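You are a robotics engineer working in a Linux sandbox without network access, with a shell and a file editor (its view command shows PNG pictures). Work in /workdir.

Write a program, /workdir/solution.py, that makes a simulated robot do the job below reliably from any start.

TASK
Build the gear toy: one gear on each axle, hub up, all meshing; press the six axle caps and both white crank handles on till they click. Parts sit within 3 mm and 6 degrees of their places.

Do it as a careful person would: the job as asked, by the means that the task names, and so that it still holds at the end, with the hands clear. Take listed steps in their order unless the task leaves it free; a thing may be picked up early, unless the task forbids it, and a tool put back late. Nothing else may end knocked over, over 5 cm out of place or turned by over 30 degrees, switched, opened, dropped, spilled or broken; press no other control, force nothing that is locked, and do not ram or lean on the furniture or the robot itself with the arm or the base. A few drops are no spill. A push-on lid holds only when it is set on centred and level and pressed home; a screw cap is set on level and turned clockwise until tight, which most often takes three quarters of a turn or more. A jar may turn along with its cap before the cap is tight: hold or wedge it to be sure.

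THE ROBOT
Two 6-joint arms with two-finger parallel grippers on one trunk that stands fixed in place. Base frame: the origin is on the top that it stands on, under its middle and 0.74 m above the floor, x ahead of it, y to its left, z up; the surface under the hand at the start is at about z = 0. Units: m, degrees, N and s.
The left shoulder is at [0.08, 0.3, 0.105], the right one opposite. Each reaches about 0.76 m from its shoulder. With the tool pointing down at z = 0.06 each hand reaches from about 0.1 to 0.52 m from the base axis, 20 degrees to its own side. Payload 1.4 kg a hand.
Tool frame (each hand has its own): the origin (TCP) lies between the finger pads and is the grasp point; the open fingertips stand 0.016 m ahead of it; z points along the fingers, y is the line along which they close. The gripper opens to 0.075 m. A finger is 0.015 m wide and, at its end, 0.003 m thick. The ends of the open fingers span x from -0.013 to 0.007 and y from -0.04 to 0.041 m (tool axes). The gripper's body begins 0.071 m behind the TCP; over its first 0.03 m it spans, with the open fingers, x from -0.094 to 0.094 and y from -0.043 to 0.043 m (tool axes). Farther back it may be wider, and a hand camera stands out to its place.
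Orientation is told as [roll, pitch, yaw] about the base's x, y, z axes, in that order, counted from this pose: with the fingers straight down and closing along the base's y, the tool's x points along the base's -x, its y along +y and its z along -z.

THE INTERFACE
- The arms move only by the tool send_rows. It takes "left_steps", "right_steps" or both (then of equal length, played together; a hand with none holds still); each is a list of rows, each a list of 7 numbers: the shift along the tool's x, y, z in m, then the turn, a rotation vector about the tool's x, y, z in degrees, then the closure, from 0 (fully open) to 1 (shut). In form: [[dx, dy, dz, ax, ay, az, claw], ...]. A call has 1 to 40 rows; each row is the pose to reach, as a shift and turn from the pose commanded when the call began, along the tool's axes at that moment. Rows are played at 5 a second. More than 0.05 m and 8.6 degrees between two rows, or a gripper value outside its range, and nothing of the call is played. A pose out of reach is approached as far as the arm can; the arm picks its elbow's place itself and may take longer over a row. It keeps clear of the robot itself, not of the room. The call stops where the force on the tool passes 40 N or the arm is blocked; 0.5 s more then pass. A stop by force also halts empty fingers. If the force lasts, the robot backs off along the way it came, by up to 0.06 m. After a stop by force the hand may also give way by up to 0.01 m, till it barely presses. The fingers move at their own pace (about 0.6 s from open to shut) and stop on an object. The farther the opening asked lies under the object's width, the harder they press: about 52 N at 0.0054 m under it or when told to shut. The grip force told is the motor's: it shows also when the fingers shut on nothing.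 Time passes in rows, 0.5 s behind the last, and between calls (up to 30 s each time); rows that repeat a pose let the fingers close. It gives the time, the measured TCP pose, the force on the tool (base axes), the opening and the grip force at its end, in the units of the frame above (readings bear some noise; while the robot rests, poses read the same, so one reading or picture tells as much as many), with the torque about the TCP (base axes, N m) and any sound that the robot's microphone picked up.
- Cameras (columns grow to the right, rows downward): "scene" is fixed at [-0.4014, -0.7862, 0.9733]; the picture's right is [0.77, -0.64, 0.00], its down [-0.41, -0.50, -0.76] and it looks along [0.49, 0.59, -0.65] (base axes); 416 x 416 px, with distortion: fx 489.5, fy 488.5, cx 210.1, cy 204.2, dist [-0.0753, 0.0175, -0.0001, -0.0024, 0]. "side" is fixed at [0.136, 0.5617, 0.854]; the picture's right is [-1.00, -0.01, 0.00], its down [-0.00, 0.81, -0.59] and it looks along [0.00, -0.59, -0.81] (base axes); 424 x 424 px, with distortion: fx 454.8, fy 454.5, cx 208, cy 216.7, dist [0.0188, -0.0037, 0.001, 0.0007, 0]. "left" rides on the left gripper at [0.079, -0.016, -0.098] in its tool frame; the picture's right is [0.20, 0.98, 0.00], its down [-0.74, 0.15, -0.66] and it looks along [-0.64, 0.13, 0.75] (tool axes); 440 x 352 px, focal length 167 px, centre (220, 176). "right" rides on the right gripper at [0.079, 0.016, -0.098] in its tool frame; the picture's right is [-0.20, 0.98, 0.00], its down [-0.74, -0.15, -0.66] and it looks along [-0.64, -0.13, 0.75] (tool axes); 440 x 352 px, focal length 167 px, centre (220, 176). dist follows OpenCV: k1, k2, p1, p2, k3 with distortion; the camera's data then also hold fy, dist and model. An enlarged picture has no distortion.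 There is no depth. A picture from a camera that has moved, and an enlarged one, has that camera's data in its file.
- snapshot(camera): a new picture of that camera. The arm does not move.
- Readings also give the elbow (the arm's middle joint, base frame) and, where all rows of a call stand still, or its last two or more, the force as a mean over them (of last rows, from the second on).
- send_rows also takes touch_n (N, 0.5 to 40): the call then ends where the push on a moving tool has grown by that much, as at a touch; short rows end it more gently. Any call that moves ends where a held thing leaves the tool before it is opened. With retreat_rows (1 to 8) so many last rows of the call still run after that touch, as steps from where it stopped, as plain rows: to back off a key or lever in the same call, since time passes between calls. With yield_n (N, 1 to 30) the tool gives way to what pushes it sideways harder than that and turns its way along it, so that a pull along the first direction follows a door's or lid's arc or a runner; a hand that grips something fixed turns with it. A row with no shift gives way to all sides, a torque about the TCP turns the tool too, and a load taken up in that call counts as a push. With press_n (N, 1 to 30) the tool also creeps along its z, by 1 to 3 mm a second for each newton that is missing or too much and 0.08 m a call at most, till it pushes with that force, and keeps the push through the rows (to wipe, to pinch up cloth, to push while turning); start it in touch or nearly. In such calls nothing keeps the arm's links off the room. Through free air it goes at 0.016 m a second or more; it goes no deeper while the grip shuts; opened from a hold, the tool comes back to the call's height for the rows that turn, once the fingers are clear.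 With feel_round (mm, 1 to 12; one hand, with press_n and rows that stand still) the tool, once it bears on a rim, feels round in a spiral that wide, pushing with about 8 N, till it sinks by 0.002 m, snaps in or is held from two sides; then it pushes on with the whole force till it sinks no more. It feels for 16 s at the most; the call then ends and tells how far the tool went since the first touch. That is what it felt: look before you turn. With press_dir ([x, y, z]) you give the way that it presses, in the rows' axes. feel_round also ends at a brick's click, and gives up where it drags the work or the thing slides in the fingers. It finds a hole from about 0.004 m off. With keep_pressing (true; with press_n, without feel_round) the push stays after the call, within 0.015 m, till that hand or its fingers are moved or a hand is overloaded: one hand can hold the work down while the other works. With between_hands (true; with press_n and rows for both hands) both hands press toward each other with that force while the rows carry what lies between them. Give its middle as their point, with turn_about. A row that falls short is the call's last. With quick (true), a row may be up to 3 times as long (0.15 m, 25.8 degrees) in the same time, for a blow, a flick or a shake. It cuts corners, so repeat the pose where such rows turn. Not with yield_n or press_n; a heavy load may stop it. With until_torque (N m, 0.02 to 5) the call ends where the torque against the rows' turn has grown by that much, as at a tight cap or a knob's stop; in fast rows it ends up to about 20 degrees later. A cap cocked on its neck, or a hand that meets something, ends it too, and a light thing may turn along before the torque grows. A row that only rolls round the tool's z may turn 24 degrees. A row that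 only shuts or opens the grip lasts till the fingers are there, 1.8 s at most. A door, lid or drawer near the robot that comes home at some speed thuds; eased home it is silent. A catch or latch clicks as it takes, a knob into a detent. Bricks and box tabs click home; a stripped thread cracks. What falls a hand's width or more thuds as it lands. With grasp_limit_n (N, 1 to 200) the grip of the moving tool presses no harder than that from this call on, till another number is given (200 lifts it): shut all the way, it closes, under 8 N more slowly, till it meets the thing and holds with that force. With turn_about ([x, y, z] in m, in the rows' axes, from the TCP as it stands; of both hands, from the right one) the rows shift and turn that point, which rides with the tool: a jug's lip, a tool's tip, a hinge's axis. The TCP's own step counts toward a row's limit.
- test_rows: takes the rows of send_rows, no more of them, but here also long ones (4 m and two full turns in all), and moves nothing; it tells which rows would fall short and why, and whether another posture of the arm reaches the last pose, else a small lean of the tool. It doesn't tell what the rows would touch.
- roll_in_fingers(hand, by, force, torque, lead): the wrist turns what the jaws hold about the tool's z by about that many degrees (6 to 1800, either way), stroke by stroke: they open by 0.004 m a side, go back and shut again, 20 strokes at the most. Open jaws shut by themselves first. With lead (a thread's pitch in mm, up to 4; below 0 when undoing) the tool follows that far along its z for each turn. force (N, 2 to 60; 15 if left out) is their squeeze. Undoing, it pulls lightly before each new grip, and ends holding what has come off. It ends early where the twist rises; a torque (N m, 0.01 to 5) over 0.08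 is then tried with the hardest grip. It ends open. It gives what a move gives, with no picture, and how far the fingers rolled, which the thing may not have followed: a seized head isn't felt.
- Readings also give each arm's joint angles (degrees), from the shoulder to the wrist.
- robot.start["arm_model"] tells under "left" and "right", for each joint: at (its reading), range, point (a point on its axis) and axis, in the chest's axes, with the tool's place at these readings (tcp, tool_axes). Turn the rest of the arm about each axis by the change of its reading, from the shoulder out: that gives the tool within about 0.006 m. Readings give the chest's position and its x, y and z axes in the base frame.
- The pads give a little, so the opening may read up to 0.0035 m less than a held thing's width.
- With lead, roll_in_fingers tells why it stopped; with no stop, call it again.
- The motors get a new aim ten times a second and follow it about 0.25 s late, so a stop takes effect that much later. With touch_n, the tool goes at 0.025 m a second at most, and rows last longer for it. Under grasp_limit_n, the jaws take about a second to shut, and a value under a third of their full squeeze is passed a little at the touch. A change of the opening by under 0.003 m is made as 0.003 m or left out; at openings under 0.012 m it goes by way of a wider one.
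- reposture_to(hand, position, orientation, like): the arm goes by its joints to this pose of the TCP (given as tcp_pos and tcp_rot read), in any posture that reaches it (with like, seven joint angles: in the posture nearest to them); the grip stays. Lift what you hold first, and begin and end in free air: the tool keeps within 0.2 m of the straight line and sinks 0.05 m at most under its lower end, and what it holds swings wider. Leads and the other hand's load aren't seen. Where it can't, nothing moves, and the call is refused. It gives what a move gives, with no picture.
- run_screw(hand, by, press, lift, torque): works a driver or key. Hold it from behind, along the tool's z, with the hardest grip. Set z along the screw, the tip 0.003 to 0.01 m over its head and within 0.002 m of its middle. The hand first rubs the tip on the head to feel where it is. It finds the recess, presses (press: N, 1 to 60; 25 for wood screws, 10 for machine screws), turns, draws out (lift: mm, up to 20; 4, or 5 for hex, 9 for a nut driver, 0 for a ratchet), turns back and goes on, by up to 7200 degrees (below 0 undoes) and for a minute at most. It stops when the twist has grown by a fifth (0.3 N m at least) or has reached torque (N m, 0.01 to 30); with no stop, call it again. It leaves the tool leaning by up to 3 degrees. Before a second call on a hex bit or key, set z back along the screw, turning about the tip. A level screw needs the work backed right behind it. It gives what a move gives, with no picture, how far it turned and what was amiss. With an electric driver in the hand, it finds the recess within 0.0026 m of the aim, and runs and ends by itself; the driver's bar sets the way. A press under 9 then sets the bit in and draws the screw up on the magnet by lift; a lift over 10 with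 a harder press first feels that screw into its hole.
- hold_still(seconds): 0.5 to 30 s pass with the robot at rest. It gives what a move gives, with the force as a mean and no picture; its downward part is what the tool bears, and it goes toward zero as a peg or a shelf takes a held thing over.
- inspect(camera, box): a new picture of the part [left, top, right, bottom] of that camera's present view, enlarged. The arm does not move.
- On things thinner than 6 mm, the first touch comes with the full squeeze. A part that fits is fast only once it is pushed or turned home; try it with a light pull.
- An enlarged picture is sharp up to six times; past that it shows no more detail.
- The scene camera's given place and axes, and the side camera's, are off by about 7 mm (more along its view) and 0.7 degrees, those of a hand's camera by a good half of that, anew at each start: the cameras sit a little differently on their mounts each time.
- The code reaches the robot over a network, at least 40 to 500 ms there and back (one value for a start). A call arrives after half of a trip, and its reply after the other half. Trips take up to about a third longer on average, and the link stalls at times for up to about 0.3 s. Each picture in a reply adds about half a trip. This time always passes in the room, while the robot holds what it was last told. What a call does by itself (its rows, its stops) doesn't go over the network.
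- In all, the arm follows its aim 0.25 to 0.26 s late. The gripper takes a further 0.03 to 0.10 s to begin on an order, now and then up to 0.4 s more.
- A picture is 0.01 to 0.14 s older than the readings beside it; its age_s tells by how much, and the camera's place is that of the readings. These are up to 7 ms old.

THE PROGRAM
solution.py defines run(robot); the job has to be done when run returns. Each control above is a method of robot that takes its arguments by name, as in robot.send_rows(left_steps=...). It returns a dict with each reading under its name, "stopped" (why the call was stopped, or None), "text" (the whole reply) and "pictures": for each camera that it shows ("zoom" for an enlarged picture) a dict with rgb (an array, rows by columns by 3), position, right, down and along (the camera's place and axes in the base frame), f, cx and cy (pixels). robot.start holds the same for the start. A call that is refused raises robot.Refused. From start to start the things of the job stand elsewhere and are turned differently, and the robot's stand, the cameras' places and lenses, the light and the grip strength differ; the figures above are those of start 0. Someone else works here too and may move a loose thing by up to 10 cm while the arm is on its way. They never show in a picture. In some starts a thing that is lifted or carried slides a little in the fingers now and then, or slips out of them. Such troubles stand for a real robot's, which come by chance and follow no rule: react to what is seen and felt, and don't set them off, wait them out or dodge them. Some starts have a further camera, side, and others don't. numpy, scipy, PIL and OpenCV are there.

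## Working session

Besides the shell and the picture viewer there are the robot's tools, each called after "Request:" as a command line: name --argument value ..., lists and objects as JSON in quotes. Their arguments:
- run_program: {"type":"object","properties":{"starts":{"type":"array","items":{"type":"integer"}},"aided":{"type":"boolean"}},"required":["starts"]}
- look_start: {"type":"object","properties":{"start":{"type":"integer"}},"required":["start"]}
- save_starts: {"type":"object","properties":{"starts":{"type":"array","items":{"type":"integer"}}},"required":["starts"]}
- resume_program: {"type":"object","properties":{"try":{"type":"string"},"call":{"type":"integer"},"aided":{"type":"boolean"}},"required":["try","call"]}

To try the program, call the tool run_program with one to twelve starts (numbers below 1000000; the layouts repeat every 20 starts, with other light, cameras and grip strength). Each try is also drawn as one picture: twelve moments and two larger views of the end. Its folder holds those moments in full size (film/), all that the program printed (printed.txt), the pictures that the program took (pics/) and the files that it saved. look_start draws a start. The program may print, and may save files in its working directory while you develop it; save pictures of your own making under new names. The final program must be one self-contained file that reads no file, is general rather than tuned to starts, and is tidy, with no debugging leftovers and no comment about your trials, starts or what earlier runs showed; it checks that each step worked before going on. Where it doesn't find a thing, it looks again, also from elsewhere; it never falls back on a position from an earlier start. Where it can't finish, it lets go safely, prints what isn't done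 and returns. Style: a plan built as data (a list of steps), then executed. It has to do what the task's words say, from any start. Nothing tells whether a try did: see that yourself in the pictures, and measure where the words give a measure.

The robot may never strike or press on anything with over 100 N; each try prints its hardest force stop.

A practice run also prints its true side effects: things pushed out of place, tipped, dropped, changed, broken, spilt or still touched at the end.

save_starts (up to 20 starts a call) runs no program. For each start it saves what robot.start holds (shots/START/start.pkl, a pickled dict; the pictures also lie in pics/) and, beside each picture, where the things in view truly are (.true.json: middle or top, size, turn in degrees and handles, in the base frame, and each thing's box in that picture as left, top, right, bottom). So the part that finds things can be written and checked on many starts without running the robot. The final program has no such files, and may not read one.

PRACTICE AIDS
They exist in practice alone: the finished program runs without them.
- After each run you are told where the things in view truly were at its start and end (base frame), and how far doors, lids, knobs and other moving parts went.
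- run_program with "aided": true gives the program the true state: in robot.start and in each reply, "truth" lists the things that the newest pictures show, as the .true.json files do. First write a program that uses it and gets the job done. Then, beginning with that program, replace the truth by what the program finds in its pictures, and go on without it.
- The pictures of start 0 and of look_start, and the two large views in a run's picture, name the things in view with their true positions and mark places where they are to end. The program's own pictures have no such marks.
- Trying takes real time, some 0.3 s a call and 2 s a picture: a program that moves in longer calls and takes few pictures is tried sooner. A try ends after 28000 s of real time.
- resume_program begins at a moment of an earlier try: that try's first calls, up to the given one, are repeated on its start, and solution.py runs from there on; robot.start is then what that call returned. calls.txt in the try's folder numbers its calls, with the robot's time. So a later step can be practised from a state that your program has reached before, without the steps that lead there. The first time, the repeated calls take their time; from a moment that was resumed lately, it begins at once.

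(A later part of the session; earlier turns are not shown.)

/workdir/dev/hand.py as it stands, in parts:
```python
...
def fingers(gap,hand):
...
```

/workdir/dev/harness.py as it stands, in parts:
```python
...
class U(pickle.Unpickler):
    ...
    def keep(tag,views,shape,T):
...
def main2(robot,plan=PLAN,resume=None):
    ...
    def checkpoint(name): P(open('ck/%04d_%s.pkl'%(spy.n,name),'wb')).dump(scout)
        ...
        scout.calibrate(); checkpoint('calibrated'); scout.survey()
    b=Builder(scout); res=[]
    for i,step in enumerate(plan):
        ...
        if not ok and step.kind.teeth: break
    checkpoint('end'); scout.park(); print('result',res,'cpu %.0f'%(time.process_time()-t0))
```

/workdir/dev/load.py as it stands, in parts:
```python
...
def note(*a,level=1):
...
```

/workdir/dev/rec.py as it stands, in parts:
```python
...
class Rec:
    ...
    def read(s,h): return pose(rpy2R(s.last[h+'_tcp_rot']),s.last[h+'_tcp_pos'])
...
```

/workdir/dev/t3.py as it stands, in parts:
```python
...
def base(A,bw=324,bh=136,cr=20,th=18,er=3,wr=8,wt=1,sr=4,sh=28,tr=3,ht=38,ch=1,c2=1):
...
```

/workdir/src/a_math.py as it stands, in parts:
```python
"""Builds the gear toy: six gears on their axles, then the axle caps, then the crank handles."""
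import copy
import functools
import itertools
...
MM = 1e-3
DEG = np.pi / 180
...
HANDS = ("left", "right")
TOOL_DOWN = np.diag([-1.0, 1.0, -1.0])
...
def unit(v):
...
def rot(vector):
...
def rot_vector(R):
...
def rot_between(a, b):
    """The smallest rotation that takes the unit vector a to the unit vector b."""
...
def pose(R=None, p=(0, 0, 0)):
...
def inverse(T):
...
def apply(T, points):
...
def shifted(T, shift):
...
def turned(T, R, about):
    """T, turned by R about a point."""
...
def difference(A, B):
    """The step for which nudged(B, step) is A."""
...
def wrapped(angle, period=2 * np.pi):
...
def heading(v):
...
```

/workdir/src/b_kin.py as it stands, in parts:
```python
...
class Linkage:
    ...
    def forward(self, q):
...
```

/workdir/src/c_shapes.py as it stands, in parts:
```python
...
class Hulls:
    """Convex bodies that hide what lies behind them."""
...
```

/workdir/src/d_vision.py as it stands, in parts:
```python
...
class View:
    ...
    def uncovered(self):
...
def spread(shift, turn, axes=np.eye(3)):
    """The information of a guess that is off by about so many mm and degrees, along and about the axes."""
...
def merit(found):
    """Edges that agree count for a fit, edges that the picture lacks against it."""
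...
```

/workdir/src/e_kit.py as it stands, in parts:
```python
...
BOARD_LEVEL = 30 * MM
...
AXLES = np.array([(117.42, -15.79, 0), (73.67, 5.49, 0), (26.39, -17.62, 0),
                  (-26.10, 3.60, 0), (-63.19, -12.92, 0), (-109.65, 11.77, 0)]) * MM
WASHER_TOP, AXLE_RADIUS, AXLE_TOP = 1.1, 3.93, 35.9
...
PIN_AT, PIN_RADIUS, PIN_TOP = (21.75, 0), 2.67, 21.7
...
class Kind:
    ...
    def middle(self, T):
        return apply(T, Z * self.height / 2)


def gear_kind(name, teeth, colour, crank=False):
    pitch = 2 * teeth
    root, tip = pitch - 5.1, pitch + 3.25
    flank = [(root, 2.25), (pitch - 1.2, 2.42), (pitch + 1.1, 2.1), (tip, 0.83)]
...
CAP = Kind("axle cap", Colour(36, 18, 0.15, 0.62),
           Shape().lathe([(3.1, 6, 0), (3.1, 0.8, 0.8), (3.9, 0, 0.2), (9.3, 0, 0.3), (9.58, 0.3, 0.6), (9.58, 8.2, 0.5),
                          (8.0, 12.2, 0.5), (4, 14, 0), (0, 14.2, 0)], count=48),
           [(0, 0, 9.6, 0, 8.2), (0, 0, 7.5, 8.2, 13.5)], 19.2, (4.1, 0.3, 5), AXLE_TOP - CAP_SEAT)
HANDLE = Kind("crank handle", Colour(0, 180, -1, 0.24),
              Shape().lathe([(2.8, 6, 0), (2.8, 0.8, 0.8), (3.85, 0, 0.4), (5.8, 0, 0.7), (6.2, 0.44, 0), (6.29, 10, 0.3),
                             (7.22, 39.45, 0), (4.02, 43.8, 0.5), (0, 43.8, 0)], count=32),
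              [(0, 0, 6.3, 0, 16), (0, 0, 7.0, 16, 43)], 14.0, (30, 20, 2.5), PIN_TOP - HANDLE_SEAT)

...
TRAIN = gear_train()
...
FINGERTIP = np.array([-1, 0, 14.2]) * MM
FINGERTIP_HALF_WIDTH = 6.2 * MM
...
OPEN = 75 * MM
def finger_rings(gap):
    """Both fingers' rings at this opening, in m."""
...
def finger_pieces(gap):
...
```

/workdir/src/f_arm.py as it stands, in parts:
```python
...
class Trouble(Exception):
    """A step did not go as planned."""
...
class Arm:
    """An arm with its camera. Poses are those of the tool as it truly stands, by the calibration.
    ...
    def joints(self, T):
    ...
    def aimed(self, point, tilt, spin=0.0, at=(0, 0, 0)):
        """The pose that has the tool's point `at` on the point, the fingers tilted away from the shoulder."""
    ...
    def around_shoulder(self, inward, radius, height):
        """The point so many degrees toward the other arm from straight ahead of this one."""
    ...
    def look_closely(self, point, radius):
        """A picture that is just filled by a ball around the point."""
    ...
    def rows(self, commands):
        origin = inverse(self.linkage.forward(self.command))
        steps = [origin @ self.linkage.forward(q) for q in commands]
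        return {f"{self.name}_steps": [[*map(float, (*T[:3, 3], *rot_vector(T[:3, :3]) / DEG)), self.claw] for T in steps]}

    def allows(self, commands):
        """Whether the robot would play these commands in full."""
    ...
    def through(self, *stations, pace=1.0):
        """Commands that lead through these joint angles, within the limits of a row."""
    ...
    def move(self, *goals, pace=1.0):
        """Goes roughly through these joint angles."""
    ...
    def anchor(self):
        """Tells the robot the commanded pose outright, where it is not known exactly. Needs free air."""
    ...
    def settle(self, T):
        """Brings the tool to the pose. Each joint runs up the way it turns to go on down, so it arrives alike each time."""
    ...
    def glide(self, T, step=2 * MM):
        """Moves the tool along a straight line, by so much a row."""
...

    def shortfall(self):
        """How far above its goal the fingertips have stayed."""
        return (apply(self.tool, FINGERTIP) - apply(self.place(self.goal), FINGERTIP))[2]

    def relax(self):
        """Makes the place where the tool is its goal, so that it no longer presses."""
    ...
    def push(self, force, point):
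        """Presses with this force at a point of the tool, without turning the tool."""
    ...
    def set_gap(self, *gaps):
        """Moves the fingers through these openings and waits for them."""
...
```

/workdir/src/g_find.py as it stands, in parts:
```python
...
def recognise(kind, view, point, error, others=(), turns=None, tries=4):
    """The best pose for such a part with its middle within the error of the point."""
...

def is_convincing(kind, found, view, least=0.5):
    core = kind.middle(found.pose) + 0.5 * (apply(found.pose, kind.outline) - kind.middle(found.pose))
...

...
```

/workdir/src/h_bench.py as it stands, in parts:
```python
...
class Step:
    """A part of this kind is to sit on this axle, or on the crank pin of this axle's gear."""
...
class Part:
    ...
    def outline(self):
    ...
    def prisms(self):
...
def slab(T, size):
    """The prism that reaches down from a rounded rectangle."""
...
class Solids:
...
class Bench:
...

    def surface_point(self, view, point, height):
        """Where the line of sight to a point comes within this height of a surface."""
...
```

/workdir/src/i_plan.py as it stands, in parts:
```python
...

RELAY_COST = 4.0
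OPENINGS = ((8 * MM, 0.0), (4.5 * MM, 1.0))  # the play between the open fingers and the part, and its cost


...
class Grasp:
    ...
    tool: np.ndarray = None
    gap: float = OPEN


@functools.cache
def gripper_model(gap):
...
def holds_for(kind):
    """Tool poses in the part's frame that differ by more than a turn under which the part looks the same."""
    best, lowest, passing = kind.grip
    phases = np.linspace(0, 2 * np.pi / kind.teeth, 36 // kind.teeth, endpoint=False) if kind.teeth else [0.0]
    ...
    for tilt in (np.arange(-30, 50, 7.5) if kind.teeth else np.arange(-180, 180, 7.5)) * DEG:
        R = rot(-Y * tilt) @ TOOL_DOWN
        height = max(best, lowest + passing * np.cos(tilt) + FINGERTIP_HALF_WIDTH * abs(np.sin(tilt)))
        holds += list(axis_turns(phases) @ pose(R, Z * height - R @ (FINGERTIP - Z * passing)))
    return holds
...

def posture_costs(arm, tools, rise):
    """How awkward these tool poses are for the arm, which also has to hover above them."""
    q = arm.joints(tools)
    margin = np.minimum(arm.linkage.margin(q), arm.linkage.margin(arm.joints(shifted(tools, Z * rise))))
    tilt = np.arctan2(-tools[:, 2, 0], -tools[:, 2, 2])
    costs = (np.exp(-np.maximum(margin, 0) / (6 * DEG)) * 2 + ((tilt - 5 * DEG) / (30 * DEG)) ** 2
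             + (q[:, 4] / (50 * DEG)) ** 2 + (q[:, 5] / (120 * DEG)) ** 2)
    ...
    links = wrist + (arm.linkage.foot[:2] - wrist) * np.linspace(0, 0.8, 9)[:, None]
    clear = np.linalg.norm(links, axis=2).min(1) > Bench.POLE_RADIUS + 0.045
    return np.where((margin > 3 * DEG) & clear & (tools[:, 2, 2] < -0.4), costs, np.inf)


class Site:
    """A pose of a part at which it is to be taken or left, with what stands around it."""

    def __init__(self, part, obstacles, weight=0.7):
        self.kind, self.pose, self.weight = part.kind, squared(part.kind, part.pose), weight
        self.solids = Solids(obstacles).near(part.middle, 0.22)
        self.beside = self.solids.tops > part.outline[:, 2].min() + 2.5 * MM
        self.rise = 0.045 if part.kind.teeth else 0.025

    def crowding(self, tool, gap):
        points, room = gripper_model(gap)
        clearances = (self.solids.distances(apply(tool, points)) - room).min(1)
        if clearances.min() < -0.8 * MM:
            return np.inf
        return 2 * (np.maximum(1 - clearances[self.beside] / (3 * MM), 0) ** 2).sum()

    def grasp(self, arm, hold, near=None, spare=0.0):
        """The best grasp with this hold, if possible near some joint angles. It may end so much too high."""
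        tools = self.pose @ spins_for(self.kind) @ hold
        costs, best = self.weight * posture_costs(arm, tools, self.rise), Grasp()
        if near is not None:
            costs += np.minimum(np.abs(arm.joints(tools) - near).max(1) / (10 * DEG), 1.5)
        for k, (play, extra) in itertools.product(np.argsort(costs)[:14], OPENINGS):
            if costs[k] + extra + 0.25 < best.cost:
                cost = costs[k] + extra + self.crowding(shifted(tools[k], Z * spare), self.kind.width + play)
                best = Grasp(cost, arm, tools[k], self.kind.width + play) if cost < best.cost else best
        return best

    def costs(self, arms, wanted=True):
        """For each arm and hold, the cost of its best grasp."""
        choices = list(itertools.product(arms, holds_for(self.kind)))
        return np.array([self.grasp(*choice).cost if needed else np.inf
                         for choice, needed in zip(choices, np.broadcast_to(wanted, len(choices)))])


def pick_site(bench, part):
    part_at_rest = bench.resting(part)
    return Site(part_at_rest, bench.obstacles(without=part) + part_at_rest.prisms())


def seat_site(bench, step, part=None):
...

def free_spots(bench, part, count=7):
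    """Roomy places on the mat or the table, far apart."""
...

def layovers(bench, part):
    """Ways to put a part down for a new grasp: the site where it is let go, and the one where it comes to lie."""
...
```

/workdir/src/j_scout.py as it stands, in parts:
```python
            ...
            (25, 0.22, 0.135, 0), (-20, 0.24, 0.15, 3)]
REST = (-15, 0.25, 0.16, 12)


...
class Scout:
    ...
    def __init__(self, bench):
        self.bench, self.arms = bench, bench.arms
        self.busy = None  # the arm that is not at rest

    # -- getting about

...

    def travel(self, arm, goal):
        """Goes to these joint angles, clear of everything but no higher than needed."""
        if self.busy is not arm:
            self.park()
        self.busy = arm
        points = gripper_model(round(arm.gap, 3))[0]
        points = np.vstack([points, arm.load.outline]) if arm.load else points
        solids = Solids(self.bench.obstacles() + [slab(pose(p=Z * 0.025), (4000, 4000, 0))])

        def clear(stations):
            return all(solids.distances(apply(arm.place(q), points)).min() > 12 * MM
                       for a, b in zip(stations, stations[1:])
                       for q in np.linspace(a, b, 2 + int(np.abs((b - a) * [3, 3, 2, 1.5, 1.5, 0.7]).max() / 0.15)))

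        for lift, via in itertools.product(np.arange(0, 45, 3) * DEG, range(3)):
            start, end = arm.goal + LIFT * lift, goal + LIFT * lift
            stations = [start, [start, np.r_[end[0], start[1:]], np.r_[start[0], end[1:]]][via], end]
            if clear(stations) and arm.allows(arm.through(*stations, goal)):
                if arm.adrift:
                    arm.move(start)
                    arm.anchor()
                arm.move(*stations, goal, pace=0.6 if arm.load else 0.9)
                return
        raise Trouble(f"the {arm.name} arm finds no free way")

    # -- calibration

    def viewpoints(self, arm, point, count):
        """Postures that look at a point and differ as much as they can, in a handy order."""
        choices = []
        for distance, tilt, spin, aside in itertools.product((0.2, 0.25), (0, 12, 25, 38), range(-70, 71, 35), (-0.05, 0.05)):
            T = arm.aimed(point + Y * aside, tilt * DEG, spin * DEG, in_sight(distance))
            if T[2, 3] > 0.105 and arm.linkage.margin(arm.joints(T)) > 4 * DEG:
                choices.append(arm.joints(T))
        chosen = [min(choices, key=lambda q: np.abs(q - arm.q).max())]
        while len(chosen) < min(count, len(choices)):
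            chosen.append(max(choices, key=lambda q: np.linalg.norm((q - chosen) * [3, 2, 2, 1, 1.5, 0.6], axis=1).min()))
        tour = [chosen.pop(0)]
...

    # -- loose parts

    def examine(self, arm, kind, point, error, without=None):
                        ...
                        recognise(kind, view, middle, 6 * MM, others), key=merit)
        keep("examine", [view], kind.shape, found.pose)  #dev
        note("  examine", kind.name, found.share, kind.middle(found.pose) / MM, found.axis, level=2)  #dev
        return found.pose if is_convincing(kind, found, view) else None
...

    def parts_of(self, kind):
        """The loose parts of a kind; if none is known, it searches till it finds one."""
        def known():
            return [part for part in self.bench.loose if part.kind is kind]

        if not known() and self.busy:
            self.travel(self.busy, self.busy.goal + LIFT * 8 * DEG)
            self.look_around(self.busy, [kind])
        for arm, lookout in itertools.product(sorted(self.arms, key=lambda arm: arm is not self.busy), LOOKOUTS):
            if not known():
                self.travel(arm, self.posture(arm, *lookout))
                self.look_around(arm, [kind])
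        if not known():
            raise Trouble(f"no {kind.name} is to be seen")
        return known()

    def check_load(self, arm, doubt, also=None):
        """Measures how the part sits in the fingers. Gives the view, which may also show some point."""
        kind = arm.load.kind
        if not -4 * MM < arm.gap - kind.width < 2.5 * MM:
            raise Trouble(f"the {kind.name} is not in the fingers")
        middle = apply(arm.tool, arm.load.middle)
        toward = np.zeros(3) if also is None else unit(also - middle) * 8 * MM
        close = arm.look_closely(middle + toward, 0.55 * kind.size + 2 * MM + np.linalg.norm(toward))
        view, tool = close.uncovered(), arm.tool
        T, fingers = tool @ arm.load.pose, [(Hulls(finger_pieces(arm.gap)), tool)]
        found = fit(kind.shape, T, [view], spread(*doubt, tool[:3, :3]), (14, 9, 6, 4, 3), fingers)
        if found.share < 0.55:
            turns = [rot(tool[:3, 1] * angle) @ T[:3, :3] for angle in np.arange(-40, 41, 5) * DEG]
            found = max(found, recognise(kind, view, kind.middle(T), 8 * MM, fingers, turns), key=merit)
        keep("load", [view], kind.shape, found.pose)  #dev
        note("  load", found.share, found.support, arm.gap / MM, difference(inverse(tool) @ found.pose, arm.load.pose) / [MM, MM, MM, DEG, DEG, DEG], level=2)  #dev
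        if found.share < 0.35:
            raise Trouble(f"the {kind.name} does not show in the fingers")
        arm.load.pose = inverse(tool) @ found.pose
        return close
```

```bash
cd /workdir && cp -r src src_bak1 && python - <<'E'
import re
def sub(path, old, new, count=1):
    s=open(path).read()
    assert s.count(old)>=1, (path, old[:60])
    assert count!=1 or s.count(old)==1, (path, 'multiple', old[:60])
    open(path,'w').write(s.replace(old,new))

# ---- kit
sub('src/e_kit.py','14.0, (30, 20, 2.5), PIN_TOP','14.0, (32, 20, 6.5), PIN_TOP')

# ---- arm
sub('src/f_arm.py','''        origin = inverse(self.linkage.forward(self.command))
        steps = [origin @ self.linkage.forward(q) for q in commands]
        return {f"{self.name}_steps": [[*map(float, (*T[:3, 3], *rot_vector(T[:3, :3]) / DEG)), self.claw] for T in steps]}
''','''        origin, turn, rows = inverse(self.linkage.forward(self.command)), np.zeros(3), []
        for q in commands:
            T = origin @ self.linkage.forward(q)
            short = rot_vector(T[:3, :3])
            turn = short if np.linalg.norm(short - turn) < np.pi else short - 2 * np.pi * unit(short)
            rows.append([*map(float, (*T[:3, 3], *turn / DEG)), self.claw])
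        return {f"{self.name}_steps": rows}
''')
sub('src/f_arm.py','''    def shortfall(self):
        """How far above its goal the fingertips have stayed."""
        return (apply(self.tool, FINGERTIP) - apply(self.place(self.goal), FINGERTIP))[2]
''','''    def above(self, T, point=FINGERTIP):
        """How much higher a point of the tool is than it would be at this pose."""
        return (apply(self.tool, point) - apply(T, point))[2]

    def rise(self, height):
        self.glide(shifted(self.place(self.goal), Z * height), 3 * MM)
''')

# ---- plan
s=open('src/i_plan.py').read()
s=s.replace('''        R = rot(-Y * tilt) @ TOOL_DOWN
        height = max(best, lowest + passing * np.cos(tilt) + FINGERTIP_HALF_WIDTH * abs(np.sin(tilt)))
''','''        R, along, across = rot(-Y * tilt) @ TOOL_DOWN, np.cos(tilt), max(abs(np.sin(tilt)), 1e-3)
        passing = min(farthest, (kind.width / 2 - FINGERTIP_HALF_WIDTH * abs(along)) / across)
        height = max(best, lowest + passing * along + FINGERTIP_HALF_WIDTH * across)
''').replace("best, lowest, passing = kind.grip","best, lowest, farthest = kind.grip")
s=s.replace('''def posture_costs(arm, tools, rise):
    """How awkward these tool poses are for the arm, which also has to hover above them."""
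    q = arm.joints(tools)
    margin = np.minimum(arm.linkage.margin(q), arm.linkage.margin(arm.joints(shifted(tools, Z * rise))))
    tilt = np.arctan2(-tools[:, 2, 0], -tools[:, 2, 2])
''','''def posture_costs(arm, tools, rise):
    """How awkward these tool poses are for the arm, which also has to hover above them."""
    q = arm.joints(tools)
    margin = np.minimum(arm.linkage.margin(q), arm.linkage.margin(arm.joints(shifted(tools, Z * rise))))
    tilt = np.arctan2(-tools[:, 2, 0], -tools[:, 2, 2])
''')
s=s.replace('''    clear = np.linalg.norm(links, axis=2).min(1) > Bench.POLE_RADIUS + 0.045
''','''    clear = np.linalg.norm(links, axis=2).min(1) > Bench.POLE_RADIUS + 0.045
    clear &= np.linalg.norm(tools[:, :2, 3] - arm.around_shoulder(*REST[:2], 0)[:2] * [1, -1], axis=1) > 0.17
''')
s=s.replace('''RELAY_COST = 4.0
''','''RELAY_COST = 4.0
REST = (-15, 0.25, 0.16, 12)  # where an idle hand waits: degrees toward the other arm, reach, height and tilt
''')
i=s.index('class Site:'); j=s.index('def free_spots')
s=s[:i]+'''class Site:
    """A pose of a part at which it is to be taken or left, with what stands around it."""

    def __init__(self, part, obstacles, seat=False):
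        self.kind, self.pose, self.seat = part.kind, squared(part.kind, part.pose), seat
        self.solids = Solids(obstacles).near(part.middle, 0.22)
        self.beside = self.solids.tops > part.outline[:, 2].min() + 2.5 * MM
        self.rise = 0.045 if part.kind.teeth else 0.025

    def crowding(self, tool, gap):
        points, room = gripper_model(gap)
        clearances = (self.solids.distances(apply(tool, points)) - room).min(1)
        if clearances.min() < -0.8 * MM:
            return np.inf
        return 2 * (np.maximum(1 - clearances[self.beside] / (3 * MM), 0) ** 2).sum()

    def awkwardness(self, arm, tools, places):
        """At a seat, a slanted wrist is too soft to press, and a crank pin has to stay within reach."""
        costs = posture_costs(arm, tools, self.rise) * (1.5 if self.seat else 0.7)
        if self.seat and not self.kind.teeth:
            costs += np.maximum(np.arccos(np.clip(-tools[:, 2, 2], -1, 1)) / (6 * DEG) - 4, 0) ** 2
        if self.seat and self.kind.crank:
            pins = places @ np.r_[PIN_AT, 0, 1 / MM] * MM
            reach = np.hypot(pins[:, 0] - arm.linkage.foot[0], np.abs(pins[:, 1]) - abs(arm.linkage.foot[1]))
            costs += (np.maximum(reach, 0.45) - max(reach.min(), 0.45)) / 0.015
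        return costs

    def grasp(self, arm, hold, near=None, spare=0.0):
        """The best grasp with this hold, if possible near some joint angles. It may end so much too high."""
        places = self.pose @ spins_for(self.kind)
        tools = places @ hold
        costs, best = self.awkwardness(arm, tools, places), Grasp()
        if near is not None:
            costs += np.minimum(np.abs(arm.joints(tools) - near).max(1) / (10 * DEG), 1.5)
        for k, (play, extra) in itertools.product(np.argsort(costs)[:14], OPENINGS):
            if costs[k] + extra + 0.25 < best.cost:
                cost = costs[k] + extra + self.crowding(shifted(tools[k], Z * spare), self.kind.width + play)
                best = Grasp(cost, arm, tools[k], self.kind.width + play, self) if cost < best.cost else best
        return best

    def costs(self, arms):
        """For each arm and hold, the cost of its best grasp."""
        return np.array([[self.grasp(arm, hold).cost for hold in holds_for(self.kind)] for arm in arms])


def cheapest(options):
    """Of these grasps, each with what it costs afterward, the best."""
    return min(options, key=lambda option: option[0].cost + option[1], default=[Grasp()])[0]


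def pick_site(bench, part):
    part_at_rest = bench.resting(part)
    return Site(part_at_rest, bench.obstacles(without=part) + part_at_rest.prisms())


def seat_site(bench, step):
    return Site(Part(step.kind, bench.seat(step)), bench.obstacles(), seat=True)


'''+s[j:]
s=s.replace('''    gap: float = OPEN

''','''    gap: float = OPEN
    site: object = None

''',1)
i=s.index('def layovers')
s=s[:i]+'''def site_at(bench, part, spot, R):
    """The site where the part, turned like this, touches a spot."""
    kind = part.kind
    there = Part(kind, pose(R, spot - R[:, 2] * [1, 1, 0] * kind.height / 2 - Z * (kind.outline @ R[2]).min()))
    return Site(there, bench.obstacles(without=part) + (there.prisms()[:1] if kind.teeth else []))


def layovers(bench, part):
    """Ways to put a part down for a new grasp: the site where it is let go, and the one where it comes to lie."""
    tilts = [(0, 0)]
    if part.pose[2, 2] < 0.5:
        tilts += {HANDLE: [(89, 89)], CAP: [(32, 0), (110, 110)]}.get(part.kind, [])
    found = []
    for spot, (left_at, lies_at) in itertools.product(free_spots(bench, part), tilts):
        for azimuth in np.linspace(0, 2 * np.pi, 8 if left_at else 1, endpoint=False):
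            left = site_at(bench, part, spot, rot(Z * azimuth) @ rot(Y * left_at * DEG))
            found.append((left, left if left_at == lies_at else site_at(bench, part, spot, rot(Y * lies_at * DEG))))
    return found


@dataclass
class Route:
    """Which part an arm is to take, and where it may leave it."""
    part: Part
    arm: Arm
    onward: np.ndarray  # for each hold, the cost of the way from there
    stops: list  # the seat and the layovers, each with the cost of the way from there


def best_route(bench, parts, step):
    """The cheapest way to get one of these parts to the step's seat."""
    seat = seat_site(bench, step)
    stops, seating = [(seat, 0.0)], seat.costs(bench.arms)
    picking = {part: pick_site(bench, part).costs(bench.arms) for part in parts}
    part, onward = min(parts, key=lambda p: (picking[p] + seating).min()), seating
    handiest = min(parts, key=lambda p: picking[p].min() - 3 * p.pose[2, 2])
    if (picking[part] + seating).min() > RELAY_COST + picking[handiest].min() + seating.min() + 0.5:
        ways = layovers(bench, handiest)
        tables = {site: site.costs(bench.arms) for site in set(itertools.chain(*ways))}
        leaving, taking = (np.array([tables[way[k]] for way in ways]).reshape(-1, *seating.shape) for k in range(2))
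        for _ in range(3):
            remaining = (taking + onward).min((1, 2)) + RELAY_COST
            onward = np.minimum(seating, (leaving + remaining[:, None, None]).min(0, initial=np.inf))
        stops += [(way[0], cost) for way, cost in zip(ways, remaining) if np.isfinite(cost)]
        part = min(parts, key=lambda p: (picking[p] + (onward if p is handiest else seating)).min())
        onward = onward if part is handiest else seating
    costs = (picking[part] + onward).min(1)
    note("route", step, costs, "direct", (picking[part] + seating).min(1), "from", part.middle / MM, part.pose[:3, 2])  #dev
    if not np.isfinite(costs.min()):
        raise Trouble(f"no grasp gets the {step.kind.name} to its place")
    return Route(part, bench.arms[costs.argmin()], onward[costs.argmin()], stops)
'''
open('src/i_plan.py','w').write(s)

# ---- scout
s=open('src/j_scout.py').read()
s=s.replace('''REST = (-15, 0.25, 0.16, 12)
''','''FURTHER_LOOKOUTS = [(50, 0.46, 0.17, 30), (12, 0.47, 0.17, 30), (10, 0.33, 0.15, 5), (45, 0.29, 0.14, 0), (-32, 0.36, 0.2, 15)]
''')
s=s.replace('''        self.busy = None  # the arm that is not at rest
''','''        self.busy = None  # the arm that is not at rest
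        self.unfound = {}  # of each kind, how many parts the last search left missing
''')
i=s.index('    def travel('); j=s.index('    # -- calibration')
s=s[:i]+'''    def travel(self, arm, goal):
        """Goes to these joint angles, at a height that clears the toy wherever it stands."""
        if self.busy is not arm:
            self.park()
        self.busy = arm
        points = gripper_model(round(arm.gap, 3))[0]
        points = np.vstack([points, arm.load.outline]) if arm.load else points
        top = max([BOARD_LEVEL + AXLE_TOP * MM] + [part.outline[:, 2].max() for part in self.bench.mounted_parts()])
        solids = Solids(self.bench.obstacles() + [slab(pose(p=Z * (top + 5 * MM)), (4000, 4000, 0))])

        def raised(q):
            return next(q + LIFT * lift for lift in np.arange(61) * DEG
                        if apply(arm.place(q + LIFT * lift), points)[:, 2].min() > top + 16 * MM or lift > 1)

        def clear(stations):
            return all(solids.distances(apply(arm.place(q), points)).min() > 10 * MM
                       for a, b in zip(stations, stations[1:])
                       for q in np.linspace(a, b, 2 + int(np.abs((b - a) * [3, 3, 2, 1.5, 1.5, 0.7]).max() / 0.15)))

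        ends = np.array([raised(arm.goal), raised(goal)])
        for lift, via in itertools.product(np.arange(0, 36, 3) * DEG, range(3)):
            start, end = ends + LIFT * lift
            stations = [start, start, [start, np.r_[end[0], start[1:]], np.r_[start[0], end[1:]]][via], end, end]
            if clear(stations) and arm.allows(arm.through(*stations, goal)):
                if arm.adrift:
                    arm.move(start)
                    arm.anchor()
                arm.move(*stations, goal, pace=0.6 if arm.load else 0.9)
                return
        raise Trouble(f"the {arm.name} arm finds no free way")

    def go_look(self, arm, point):
        """Brings the camera near a point."""
        postures = [arm.joints(arm.aimed(point, tilt * DEG, 0, in_sight(0.19))) for tilt in (12, 20, 28, 36, 44)]
        self.travel(arm, next((q for q in postures if arm.linkage.margin(q) > 5 * DEG), postures[-1]))

'''+s[j:]
s=s.replace('''    # -- loose parts
''','''    def is_seated(self, arm, step):
        """Whether a mounted part shows on its seat, from here or else from farther off."""
        for again in (False, True):
            middle = step.kind.middle(self.bench.base @ self.bench.mounted[step])
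            if again:
                self.go_look(arm, middle)
            views = self.check_base(arm, arm.look_closely(middle, 0.55 * step.kind.size + 8 * MM))
            height = self.check_mounted(step, views) if views else None
            if height is not None and height < 2.5 * MM:
                return True
        return False

    # -- loose parts
''')
s=s.replace('''        keep("examine", [view], kind.shape, found.pose)  #dev
''','''        found = laid_flat(found, view, others) if kind is HANDLE else found
        keep("examine", [view], kind.shape, found.pose)  #dev
''')
i=s.index('    def parts_of(')
s=s[:i]+'''    def parts_of(self, kind):
        """The loose parts of a kind, after a search for any that has gone missing."""
        def known():
            return [part for part in self.bench.loose if part.kind is kind]

        if self.missing(kind) > self.unfound.get(kind, 0) or not known():
            arms = sorted(self.arms, key=lambda arm: arm is not self.busy)
            postures = [(arm, self.posture(arm, *lookout))
                        for lookouts in (LOOKOUTS, FURTHER_LOOKOUTS) for arm in arms for lookout in lookouts]
            if self.busy and self.busy.tool[2, 3] < 0.15:
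                postures.insert(0, (self.busy, self.busy.goal + LIFT * 8 * DEG))
            for arm, q in postures:
                if self.missing(kind):
                    with contextlib.suppress(Trouble):
                        self.travel(arm, q)
                        self.look_around(arm, [kind])
            self.unfound[kind] = self.missing(kind)
        if not known():
            raise Trouble(f"no {kind.name} is to be seen")
        return known()

    def check_load(self, arm, doubt=((1, 0.5, 1), (1, 2, 1)), also=None):
        """Measures how the part sits in the fingers. Gives the view, which may also show some point."""
        kind = arm.load.kind
        if not kind.fills(arm.gap):
            raise Trouble(f"the {kind.name} is not in the fingers")
        middle = apply(arm.tool, arm.load.middle)
        toward = np.zeros(3) if also is None else unit(also - middle) * 8 * MM
        close = arm.look_closely(middle + toward, 0.55 * kind.size + 2 * MM + np.linalg.norm(toward))
        view, tool = close.uncovered(), arm.tool
        T, others = tool @ arm.load.pose, [(Hulls(finger_pieces(arm.gap)), tool), *self.bench.screens(middle)]
        found = fit(kind.shape, T, [view], spread(*doubt, tool[:3, :3]), (14, 9, 6, 4, 3), others)
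        if found.share < 0.55:
            turns = [rot(tool[:3, 1] * angle) @ T[:3, :3] for angle in np.arange(-40, 41, 5) * DEG]
            found = max(found, recognise(kind, view, kind.middle(T), 10 * MM, others, turns), key=merit)
        keep("load", [view], kind.shape, found.pose)  #dev
        note("  load", found.share, found.support, arm.gap / MM, difference(inverse(tool) @ found.pose, arm.load.pose) / [MM, MM, MM, DEG, DEG, DEG], level=2)  #dev
        if found.share < 0.35:
            raise Trouble(f"the {kind.name} does not show in the fingers")
        arm.load.pose = inverse(tool) @ found.pose
        return close
'''
open('src/j_scout.py','w').write(s)
sub('src/a_math.py','import copy\n','import contextlib\nimport copy\n')
sub('src/e_kit.py','''        return apply(T, Z * self.height / 2)
''','''        return apply(T, Z * self.height / 2)

    def fills(self, gap):
        """Whether shut fingers stand so far apart when they hold it."""
        return -4 * MM < gap - self.width < 2.5 * MM
''')
sub('src/g_find.py','''def is_convincing(''','''def laid_flat(found, view, others):
    """A handle's slant is hard to see: it is taken to lie flat unless that fits clearly worse."""
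    if abs(found.axis[2]) > 0.35:
        return found
    R = rot_between(found.axis, unit(unit(found.axis * [1, 1, 0]) + Z * 0.025))
    flat = fit(HANDLE.shape, turned(found.pose, R, HANDLE.middle(found.pose)), [view], spread(6, (0.05, 0.05, 15)), (9, 6, 4, 3), others)
    note("  flat", found.share, merit(found), found.axis[2], flat.share, merit(flat), flat.axis[2], level=2)  #dev
    return flat if merit(flat) > 0.85 * merit(found) else found


def is_convincing(''')
E
cat > src/k_build.py <<'E'


# ---------------------------------------------------------------- handling the parts

HOVER = 4 * MM
HELD_PRESS, FINGERTIP_PRESS = 24, 32  # N; a part slides in the fingers under more than the first
ROUNDS = 12  # of taking a part, for one step


def gripped(kind, T):
    """A part's pose in the tool's frame once the fingers have centred it."""
    axis = unit(T[:3, 2] * [1, 0, 1])
    R = rot_between(T[:3, 2], axis) @ T[:3, :3] if kind.teeth else np.c_[np.cross(Y, axis), Y, axis]
    return pose(R, T[:3, 3] * [1, 0, 1])


def lowest_fingertip(tool, gap):
    return apply(tool, finger_rings(gap)[:, 0].reshape(-1, 3))[:, 2].min()


class Builder:
    """Carries out steps."""

    def __init__(self, scout, errors):
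        self.scout, self.bench, self.errors = scout, scout.bench, errors
        self.grasp = None  # the one that is being tried

    def carry_out(self, step):
        """Tells whether the step got done."""
        troubled = False
        for _ in range(ROUNDS):
            try:
                if troubled:
                    self.recover()
                troubled = False
                route = best_route(self.bench, self.scout.parts_of(step.kind), step)
                self.take(route)
                if self.choose(route.arm, route.stops).site.seat:
                    self.mount(route.arm, step)
                    return True
                self.put_down(route.arm)
            except self.errors as trouble:
                print(f"{step}: {trouble}")
                note("TROUBLE", trouble)  #dev
                troubled = True
                if self.grasp:
                    self.grasp.arm.shunned.append(self.grasp.tool)
            finally:
                self.grasp = None
        return False

    def recover(self):
        """Lifts the hand that was at work clear, and puts down what it holds."""
        arm = self.scout.busy
        if not arm:
            return
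        if arm.gap < 4 * MM:
            arm.load = None
        arm.goal = arm.q
        lowest = apply(arm.tool, arm.load.outline)[:, 2].min() if arm.load else lowest_fingertip(arm.tool, arm.gap)
        if lowest < 0.09:
            arm.rise(min(0.09 - lowest, 0.04))
        if arm.load:
            part = Part(arm.load.kind, arm.tool @ arm.load.pose)
            stops = [(way[0], 3 * (1 - way[1].pose[2, 2])) for way in layovers(self.bench, part)]
            stops += [(site_at(self.bench, part, spot, arm.aimed(spot, 10 * DEG)[:3, :3] @ arm.load.pose[:3, :3]), 20)
                      for spot in free_spots(self.bench, part)]
            self.choose(arm, stops)
            self.put_down(arm)

    # -- taking and leaving

    def aim_at(self, route, near=None):
        """Chooses the grasp. Gives the tool's pose in it, and one from where the fingers go straight down to it."""
        part, site = route.part, pick_site(self.bench, route.part)
        grasp = cheapest([(site.grasp(route.arm, hold, near), cost)
                          for hold, cost in zip(holds_for(part.kind), route.onward) if np.isfinite(cost)])
        if not np.isfinite(grasp.cost):
            raise Trouble(f"the {part.kind.name} lies otherwise than it seemed")
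        self.grasp, tool = grasp, shifted(grasp.tool, part.pose[:3, 3] - site.pose[:3, 3])
        up = unit(Z - tool[:3, 1] * tool[2, 1])
        return tool, shifted(tool, up / up[2] * (part.outline[:, 2].max() - lowest_fingertip(tool, grasp.gap) + HOVER))

    def hover_over(self, route):
        """Brings the open fingers right above the part, by looking at it. Gives the poses of aim_at."""
        arm, part, scout = route.arm, route.part, self.scout
        tool, hover = self.aim_at(route)
        arm.set_gap(self.grasp.gap)
        scout.travel(arm, arm.joints(hover) + LIFT * 4 * DEG)
        for attempt in range(5):
            T = scout.examine(arm, part.kind, part.middle, (12 if attempt == 0 else 4) * MM, part)
            if T is None:
                self.bench.loose.remove(part)
                self.grasp = self.grasp if attempt else None
                raise Trouble(f"the {part.kind.name} is no longer where it was")
            part.pose = T
            tool, hover = self.aim_at(route, arm.goal)
            miss = apply(inverse(hover) @ arm.tool, FINGERTIP) - FINGERTIP
            turn = np.linalg.norm(difference(hover, arm.tool)[3:])
            note(" take", arm.name, miss / MM, turn / DEG, self.grasp.gap / MM, "tool z", tool[:3, 2], "cost", self.grasp.cost, "sag", (self.grasp.site.pose[2, 3] - part.pose[2, 3]) / MM)  #dev
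            if abs(self.grasp.gap - arm.gap) > 2.5 * MM:
                arm.set_gap(self.grasp.gap)
            if attempt and np.linalg.norm(miss / [2 * MM, 1.3 * MM, 3.5 * MM]) < 1 and turn < 3 * DEG:
                break
            if np.linalg.norm(miss) > 45 * MM or turn > 20 * DEG:
                scout.travel(arm, arm.joints(hover) + LIFT * 4 * DEG)
            arm.settle(hover)
        return tool, hover

    def take(self, route):
        arm, part, kind = route.arm, route.part, route.part.kind
        tool, hover = self.hover_over(route)
        arm.glide(tool)
        if arm.above(tool) > 1 * MM:
            note(" short", arm.above(tool) / MM)  #dev
            arm.glide(shifted(tool, -Z * min(arm.above(tool), 5 * MM)))
        note(" down", (apply(arm.tool, FINGERTIP) - apply(tool, FINGERTIP)) / MM)  #dev
        if arm.above(tool) > 5.5 * MM:
            arm.glide(hover)
            raise Trouble(f"the fingers do not get down around the {kind.name}")
        arm.set_gap(*np.linspace(arm.gap, kind.width - 8 * MM, 5)[1:], 0)
        note(" grip", arm.gap / MM, arm.reply[f"{arm.name}_grasp_force"])  #dev
        if not kind.fills(arm.gap):
            arm.set_gap(self.grasp.gap)
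            arm.glide(hover)
            raise Trouble(f"the fingers did not close on the {kind.name}")
        self.bench.loose.remove(part)
        arm.load = Part(kind, gripped(kind, inverse(arm.tool) @ part.pose))
        arm.glide(shifted(tool, Z * self.bench.way_out(part)), 3 * MM)
        self.scout.check_load(arm, ((1.5, 0.5, 1.5), (1, 4, 1)))

    def choose(self, arm, stops):
        """Chooses where and how to leave the part, by the way it is held."""
        hold = inverse(arm.load.pose)
        grasp = cheapest([(site.grasp(arm, hold, spare=(1.5 if site.seat else 3) * MM), cost) for site, cost in stops])
        if not np.isfinite(grasp.cost):
            raise Trouble(f"there is no way to leave the {arm.load.kind.name} as it is held")
        note("leave", arm.name, "seat" if grasp.site.seat else "layover", grasp.site.pose[:3, 3] / MM, grasp.site.pose[:3, 2], "tool z", grasp.tool[:3, 2], "cost", grasp.cost)  #dev
        self.grasp = grasp
        return grasp

    def let_go(self, arm, gap):
        """Opens the fingers and draws them up off the part, which is given back as it then lies."""
        part = Part(arm.load.kind, arm.tool @ arm.load.pose)
        arm.relax()
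        arm.set_gap(*np.linspace(arm.gap, gap, 4)[1:])
        arm.load = None
        arm.rise(max(part.outline[:, 2].max() - lowest_fingertip(arm.tool, gap), 0) + 10 * MM)
        return part

    def put_down(self, arm):
        """Leaves the part at the chosen layover."""
        kind, grasp = arm.load.kind, self.grasp
        place = grasp.tool @ arm.load.pose
        self.scout.travel(arm, arm.joints(shifted(grasp.tool, Z * 22 * MM)))
        with contextlib.suppress(Trouble):
            self.scout.check_load(arm)
        if arm.gap < 4 * MM:
            raise Trouble(f"the {kind.name} has left the fingers")
        held = grasp.tool @ arm.load.pose
        tool = turned(grasp.tool, rot_between(held[:3, 2], place[:3, 2]), held[:3, 3])
        tool = shifted(tool, place[:3, 3] - held[:3, 3])
        arm.settle(shifted(tool, Z * 8 * MM))
        for depth in (5 * MM, 10 * MM):
            arm.glide(shifted(tool, -Z * depth), 1.5 * MM)
            note(" put", depth / MM, arm.above(tool) / MM)  #dev
            if arm.above(tool) > 3 * MM - depth:
                break
        part = self.let_go(arm, grasp.gap + (0 if kind.teeth else 8 * MM))
        arm.move(arm.goal + LIFT * 3 * DEG)
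        T = self.scout.examine(arm, kind, part.middle, 15 * MM)
        if T is not None:
            self.bench.loose.append(Part(kind, T))

    # -- mounting

    def go_over_seat(self, arm, step):
        tool = self.choose(arm, [(seat_site(self.bench, step), 0)]).tool
        self.scout.travel(arm, arm.joints(shifted(tool, Z * (step.kind.travel + HOVER))) + LIFT * 3 * DEG)

    def seated_tool(self, arm, step):
        """The tool pose, nearest to the present one, that has the held part on its seat."""
        seat, held = self.bench.seat(step), arm.tool @ arm.load.pose
        R = rot_between(held[:3, 2], seat[:3, 2]) @ held[:3, :3]
        if step.kind.teeth and self.bench.neighbours(step.axle):
            R = rot(seat[:3, 2] * wrapped(heading(seat[:3, 0]) - heading(R[:, 0]), 2 * np.pi / step.kind.teeth)) @ R
        return pose(R, seat[:3, 3]) @ inverse(arm.load.pose)

    def measure(self, arm, step):
        """Looks at the held part and at its seat. Tells whether the toy is where it was."""
        views = self.scout.check_base(arm, self.scout.check_load(arm, also=self.bench.seat(step)[:3, 3]))
        for gear in self.bench.bearing_on(step) if views else ():
            self.scout.check_mounted(gear, views)
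        return views is not None

    def line_up(self, arm, step):
        """Brings the held part's hole right above its axle or pin."""
        for attempt in range(7):
            if not self.measure(arm, step):
                self.scout.locate_base(arm)
                self.go_over_seat(arm, step)
                continue
            hover = shifted(self.seated_tool(arm, step), self.bench.base[:3, 2] * (step.kind.travel + HOVER))
            mouth = arm.load.pose[:3, 3]
            miss, turn = apply(arm.tool, mouth) - apply(hover, mouth), difference(arm.tool, hover)[3:]
            note(" line up", miss / MM, turn / DEG)  #dev
            close = np.linalg.norm(miss * [1, 1, 0.25]) < (0.6 + 0.2 * attempt) * MM and np.linalg.norm(turn) < 1.5 * DEG
            if close and arm.way is not None:
                return
            arm.settle(hover)
        raise Trouble(f"the {step.kind.name} does not come to rest above its seat")

    def mount(self, arm, step):
        kind, bench, clicks = step.kind, self.bench, arm.clicks
        self.go_over_seat(arm, step)
        for _ in range(3):
            self.line_up(arm, step)
            hover, seated = arm.place(arm.goal), self.seated_tool(arm, step)
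            seated = shifted(hover, -Z * (hover[2, 3] - seated[2, 3]))
            if (self.slide_on if kind.teeth else self.press_on)(arm, seated):
                break
            arm.relax()
            arm.glide(shifted(hover, Z * 3 * MM))
        else:
            raise Trouble(f"the {kind.name} does not go on")
        part = self.let_go(arm, self.grasp.gap)
        onto_base = inverse(bench.base)
        bench.mounted[step] = pose(rot(Z * heading((onto_base @ part.pose)[:3, 0])), (onto_base @ bench.seat(step))[:3, 3])
        seen = self.scout.is_seated(arm, step)
        note("MOUNTED", step, seen, arm.clicks - clicks)  #dev
        if not seen and arm.clicks == clicks:
            T = self.scout.examine(arm, kind, part.middle, 15 * MM)
            del bench.mounted[step]
            bench.loose += [] if T is None else [Part(kind, T)]
            raise Trouble(f"the {kind.name} does not sit on its seat")
        if not kind.teeth and arm.clicks == clicks:
            self.press_home(arm, step, seated)

    def slide_on(self, arm, seated):
        """Lowers a gear over its axle. Tells whether it went all the way."""
        travel, mouth = arm.load.kind.travel, arm.load.pose[:3, 3]
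        for goal, step, most in ((travel - 12 * MM, 1.5 * MM, travel - 4 * MM), (-6 * MM, 2.5 * MM, 4 * MM)):
            arm.glide(shifted(seated, Z * goal), step)
            note(" slide", goal / MM, arm.above(seated, mouth) / MM, (apply(arm.tool, FINGERTIP) - apply(arm.place(arm.goal), FINGERTIP)) / MM, np.array(arm.reply[f"{arm.name}_wrist_force"]))  #dev
            if arm.above(seated, mouth) > most:
                return False
        return True

    @staticmethod
    def press(arm, point, forces):
        """Presses down at a point of the tool with one force after another. Tells whether there was a click."""
        clicks = arm.clicks
        with contextlib.suppress(Trouble):
            for force in forces:
                if arm.clicks == clicks:
                    arm.push(-Z * force, point)
                    note(" press", force, (apply(arm.tool, point) - apply(arm.place(arm.goal), point)) / MM, np.array(arm.reply[f"{arm.name}_wrist_force"]), arm.clicks - clicks)  #dev
        return arm.clicks > clicks

    def press_on(self, arm, seated):
        """Sets a cap or a handle on its tip and presses till it clicks. Tells whether its hole found the tip."""
        travel, mouth = arm.load.kind.travel, arm.load.pose[:3, 3]
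        arm.glide(shifted(seated, Z * (travel - 6 * MM)), 1.0 * MM)
        if self.press(arm, mouth, (2, 4, 6)):
            return True
        note(" on tip", arm.above(seated, mouth) / MM)  #dev
        if arm.above(seated, mouth) > travel - 2.5 * MM:
            return False
        self.press(arm, mouth, range(8, HELD_PRESS + 1, 2))
        return True

    def press_home(self, arm, step, tool):
        """Presses a part that has not clicked yet down with the tips of the shut fingers."""
        top = apply(self.bench.base @ self.bench.mounted[step], Z * step.kind.height)
        edge = FINGERTIP + X * FINGERTIP_HALF_WIDTH * np.clip(-6 * tool[2, 0], -1, 1)
        tool = shifted(tool, top - apply(tool, edge))
        self.scout.travel(arm, arm.joints(shifted(tool, Z * 15 * MM)))
        arm.set_gap(0)
        arm.settle(shifted(tool, Z * 6 * MM))
        arm.glide(tool, 1.0 * MM)
        if not self.press(arm, edge, range(2, FINGERTIP_PRESS + 1, 2)):
            print(f"{step}: it is pressed down, but no click was heard")
        arm.relax()
        arm.rise(15 * MM)

    def finish(self):
        """Leaves both hands empty and clear of the toy."""
        for _ in range(3):
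            with contextlib.suppress(*self.errors):
                self.recover()
                self.scout.park()
                return
        arm = self.scout.busy
        if arm and arm.load:
            arm.set_gap(OPEN)


# ---------------------------------------------------------------- the plan

PLAN = ([Step(gear, axle) for axle, gear in enumerate(TRAIN)]
        + [Step(CAP, axle) for axle in range(len(AXLES))]
        + [Step(HANDLE, axle) for axle, gear in enumerate(TRAIN) if gear.crank])


def run(robot):
    scout = Scout(Bench([Arm(robot, hand) for hand in HANDS]))
    builder = Builder(scout, (Trouble, robot.Refused))
    try:
        scout.calibrate()
        scout.survey()
        for step in PLAN:
            if not builder.carry_out(step):
                break
    except builder.errors as trouble:
        print(f"Stopped: {trouble}")
    builder.finish()
    left = [str(step) for step in PLAN if step not in scout.bench.mounted]
    print("Not done: " + ", ".join(left) if left else "The gear toy is built.")
E
python - <<'E'
p='/workdir/src/h_bench.py'
s=open(p).read()
s=s.replace('''    def surface_point(''','''    def way_out(self, part):
        """How far a part has to go straight up to be free: off an axle, if it hangs on one."""
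        tips = apply(self.base, AXLES + Z * AXLE_TOP * MM)
        near = np.linalg.norm((tips - part.middle)[:, :2], axis=1) < part.kind.size / 2 + 5 * MM
        return max([15 * MM, *(tips[near, 2] - part.outline[:, 2].min() + 8 * MM)])

    def surface_point(''')
open(p,'w').write(s)
p='/workdir/dev/harness.py'
s=open(p).read()
s=s.replace("b=Builder(scout);","b=Builder(scout,(Trouble,robot.Refused));").replace("checkpoint('end'); scout.park();","checkpoint('end'); b.finish();")
open(p,'w').write(s)
E
cd dev; python -c "import load"
```

```text
(no output)
```

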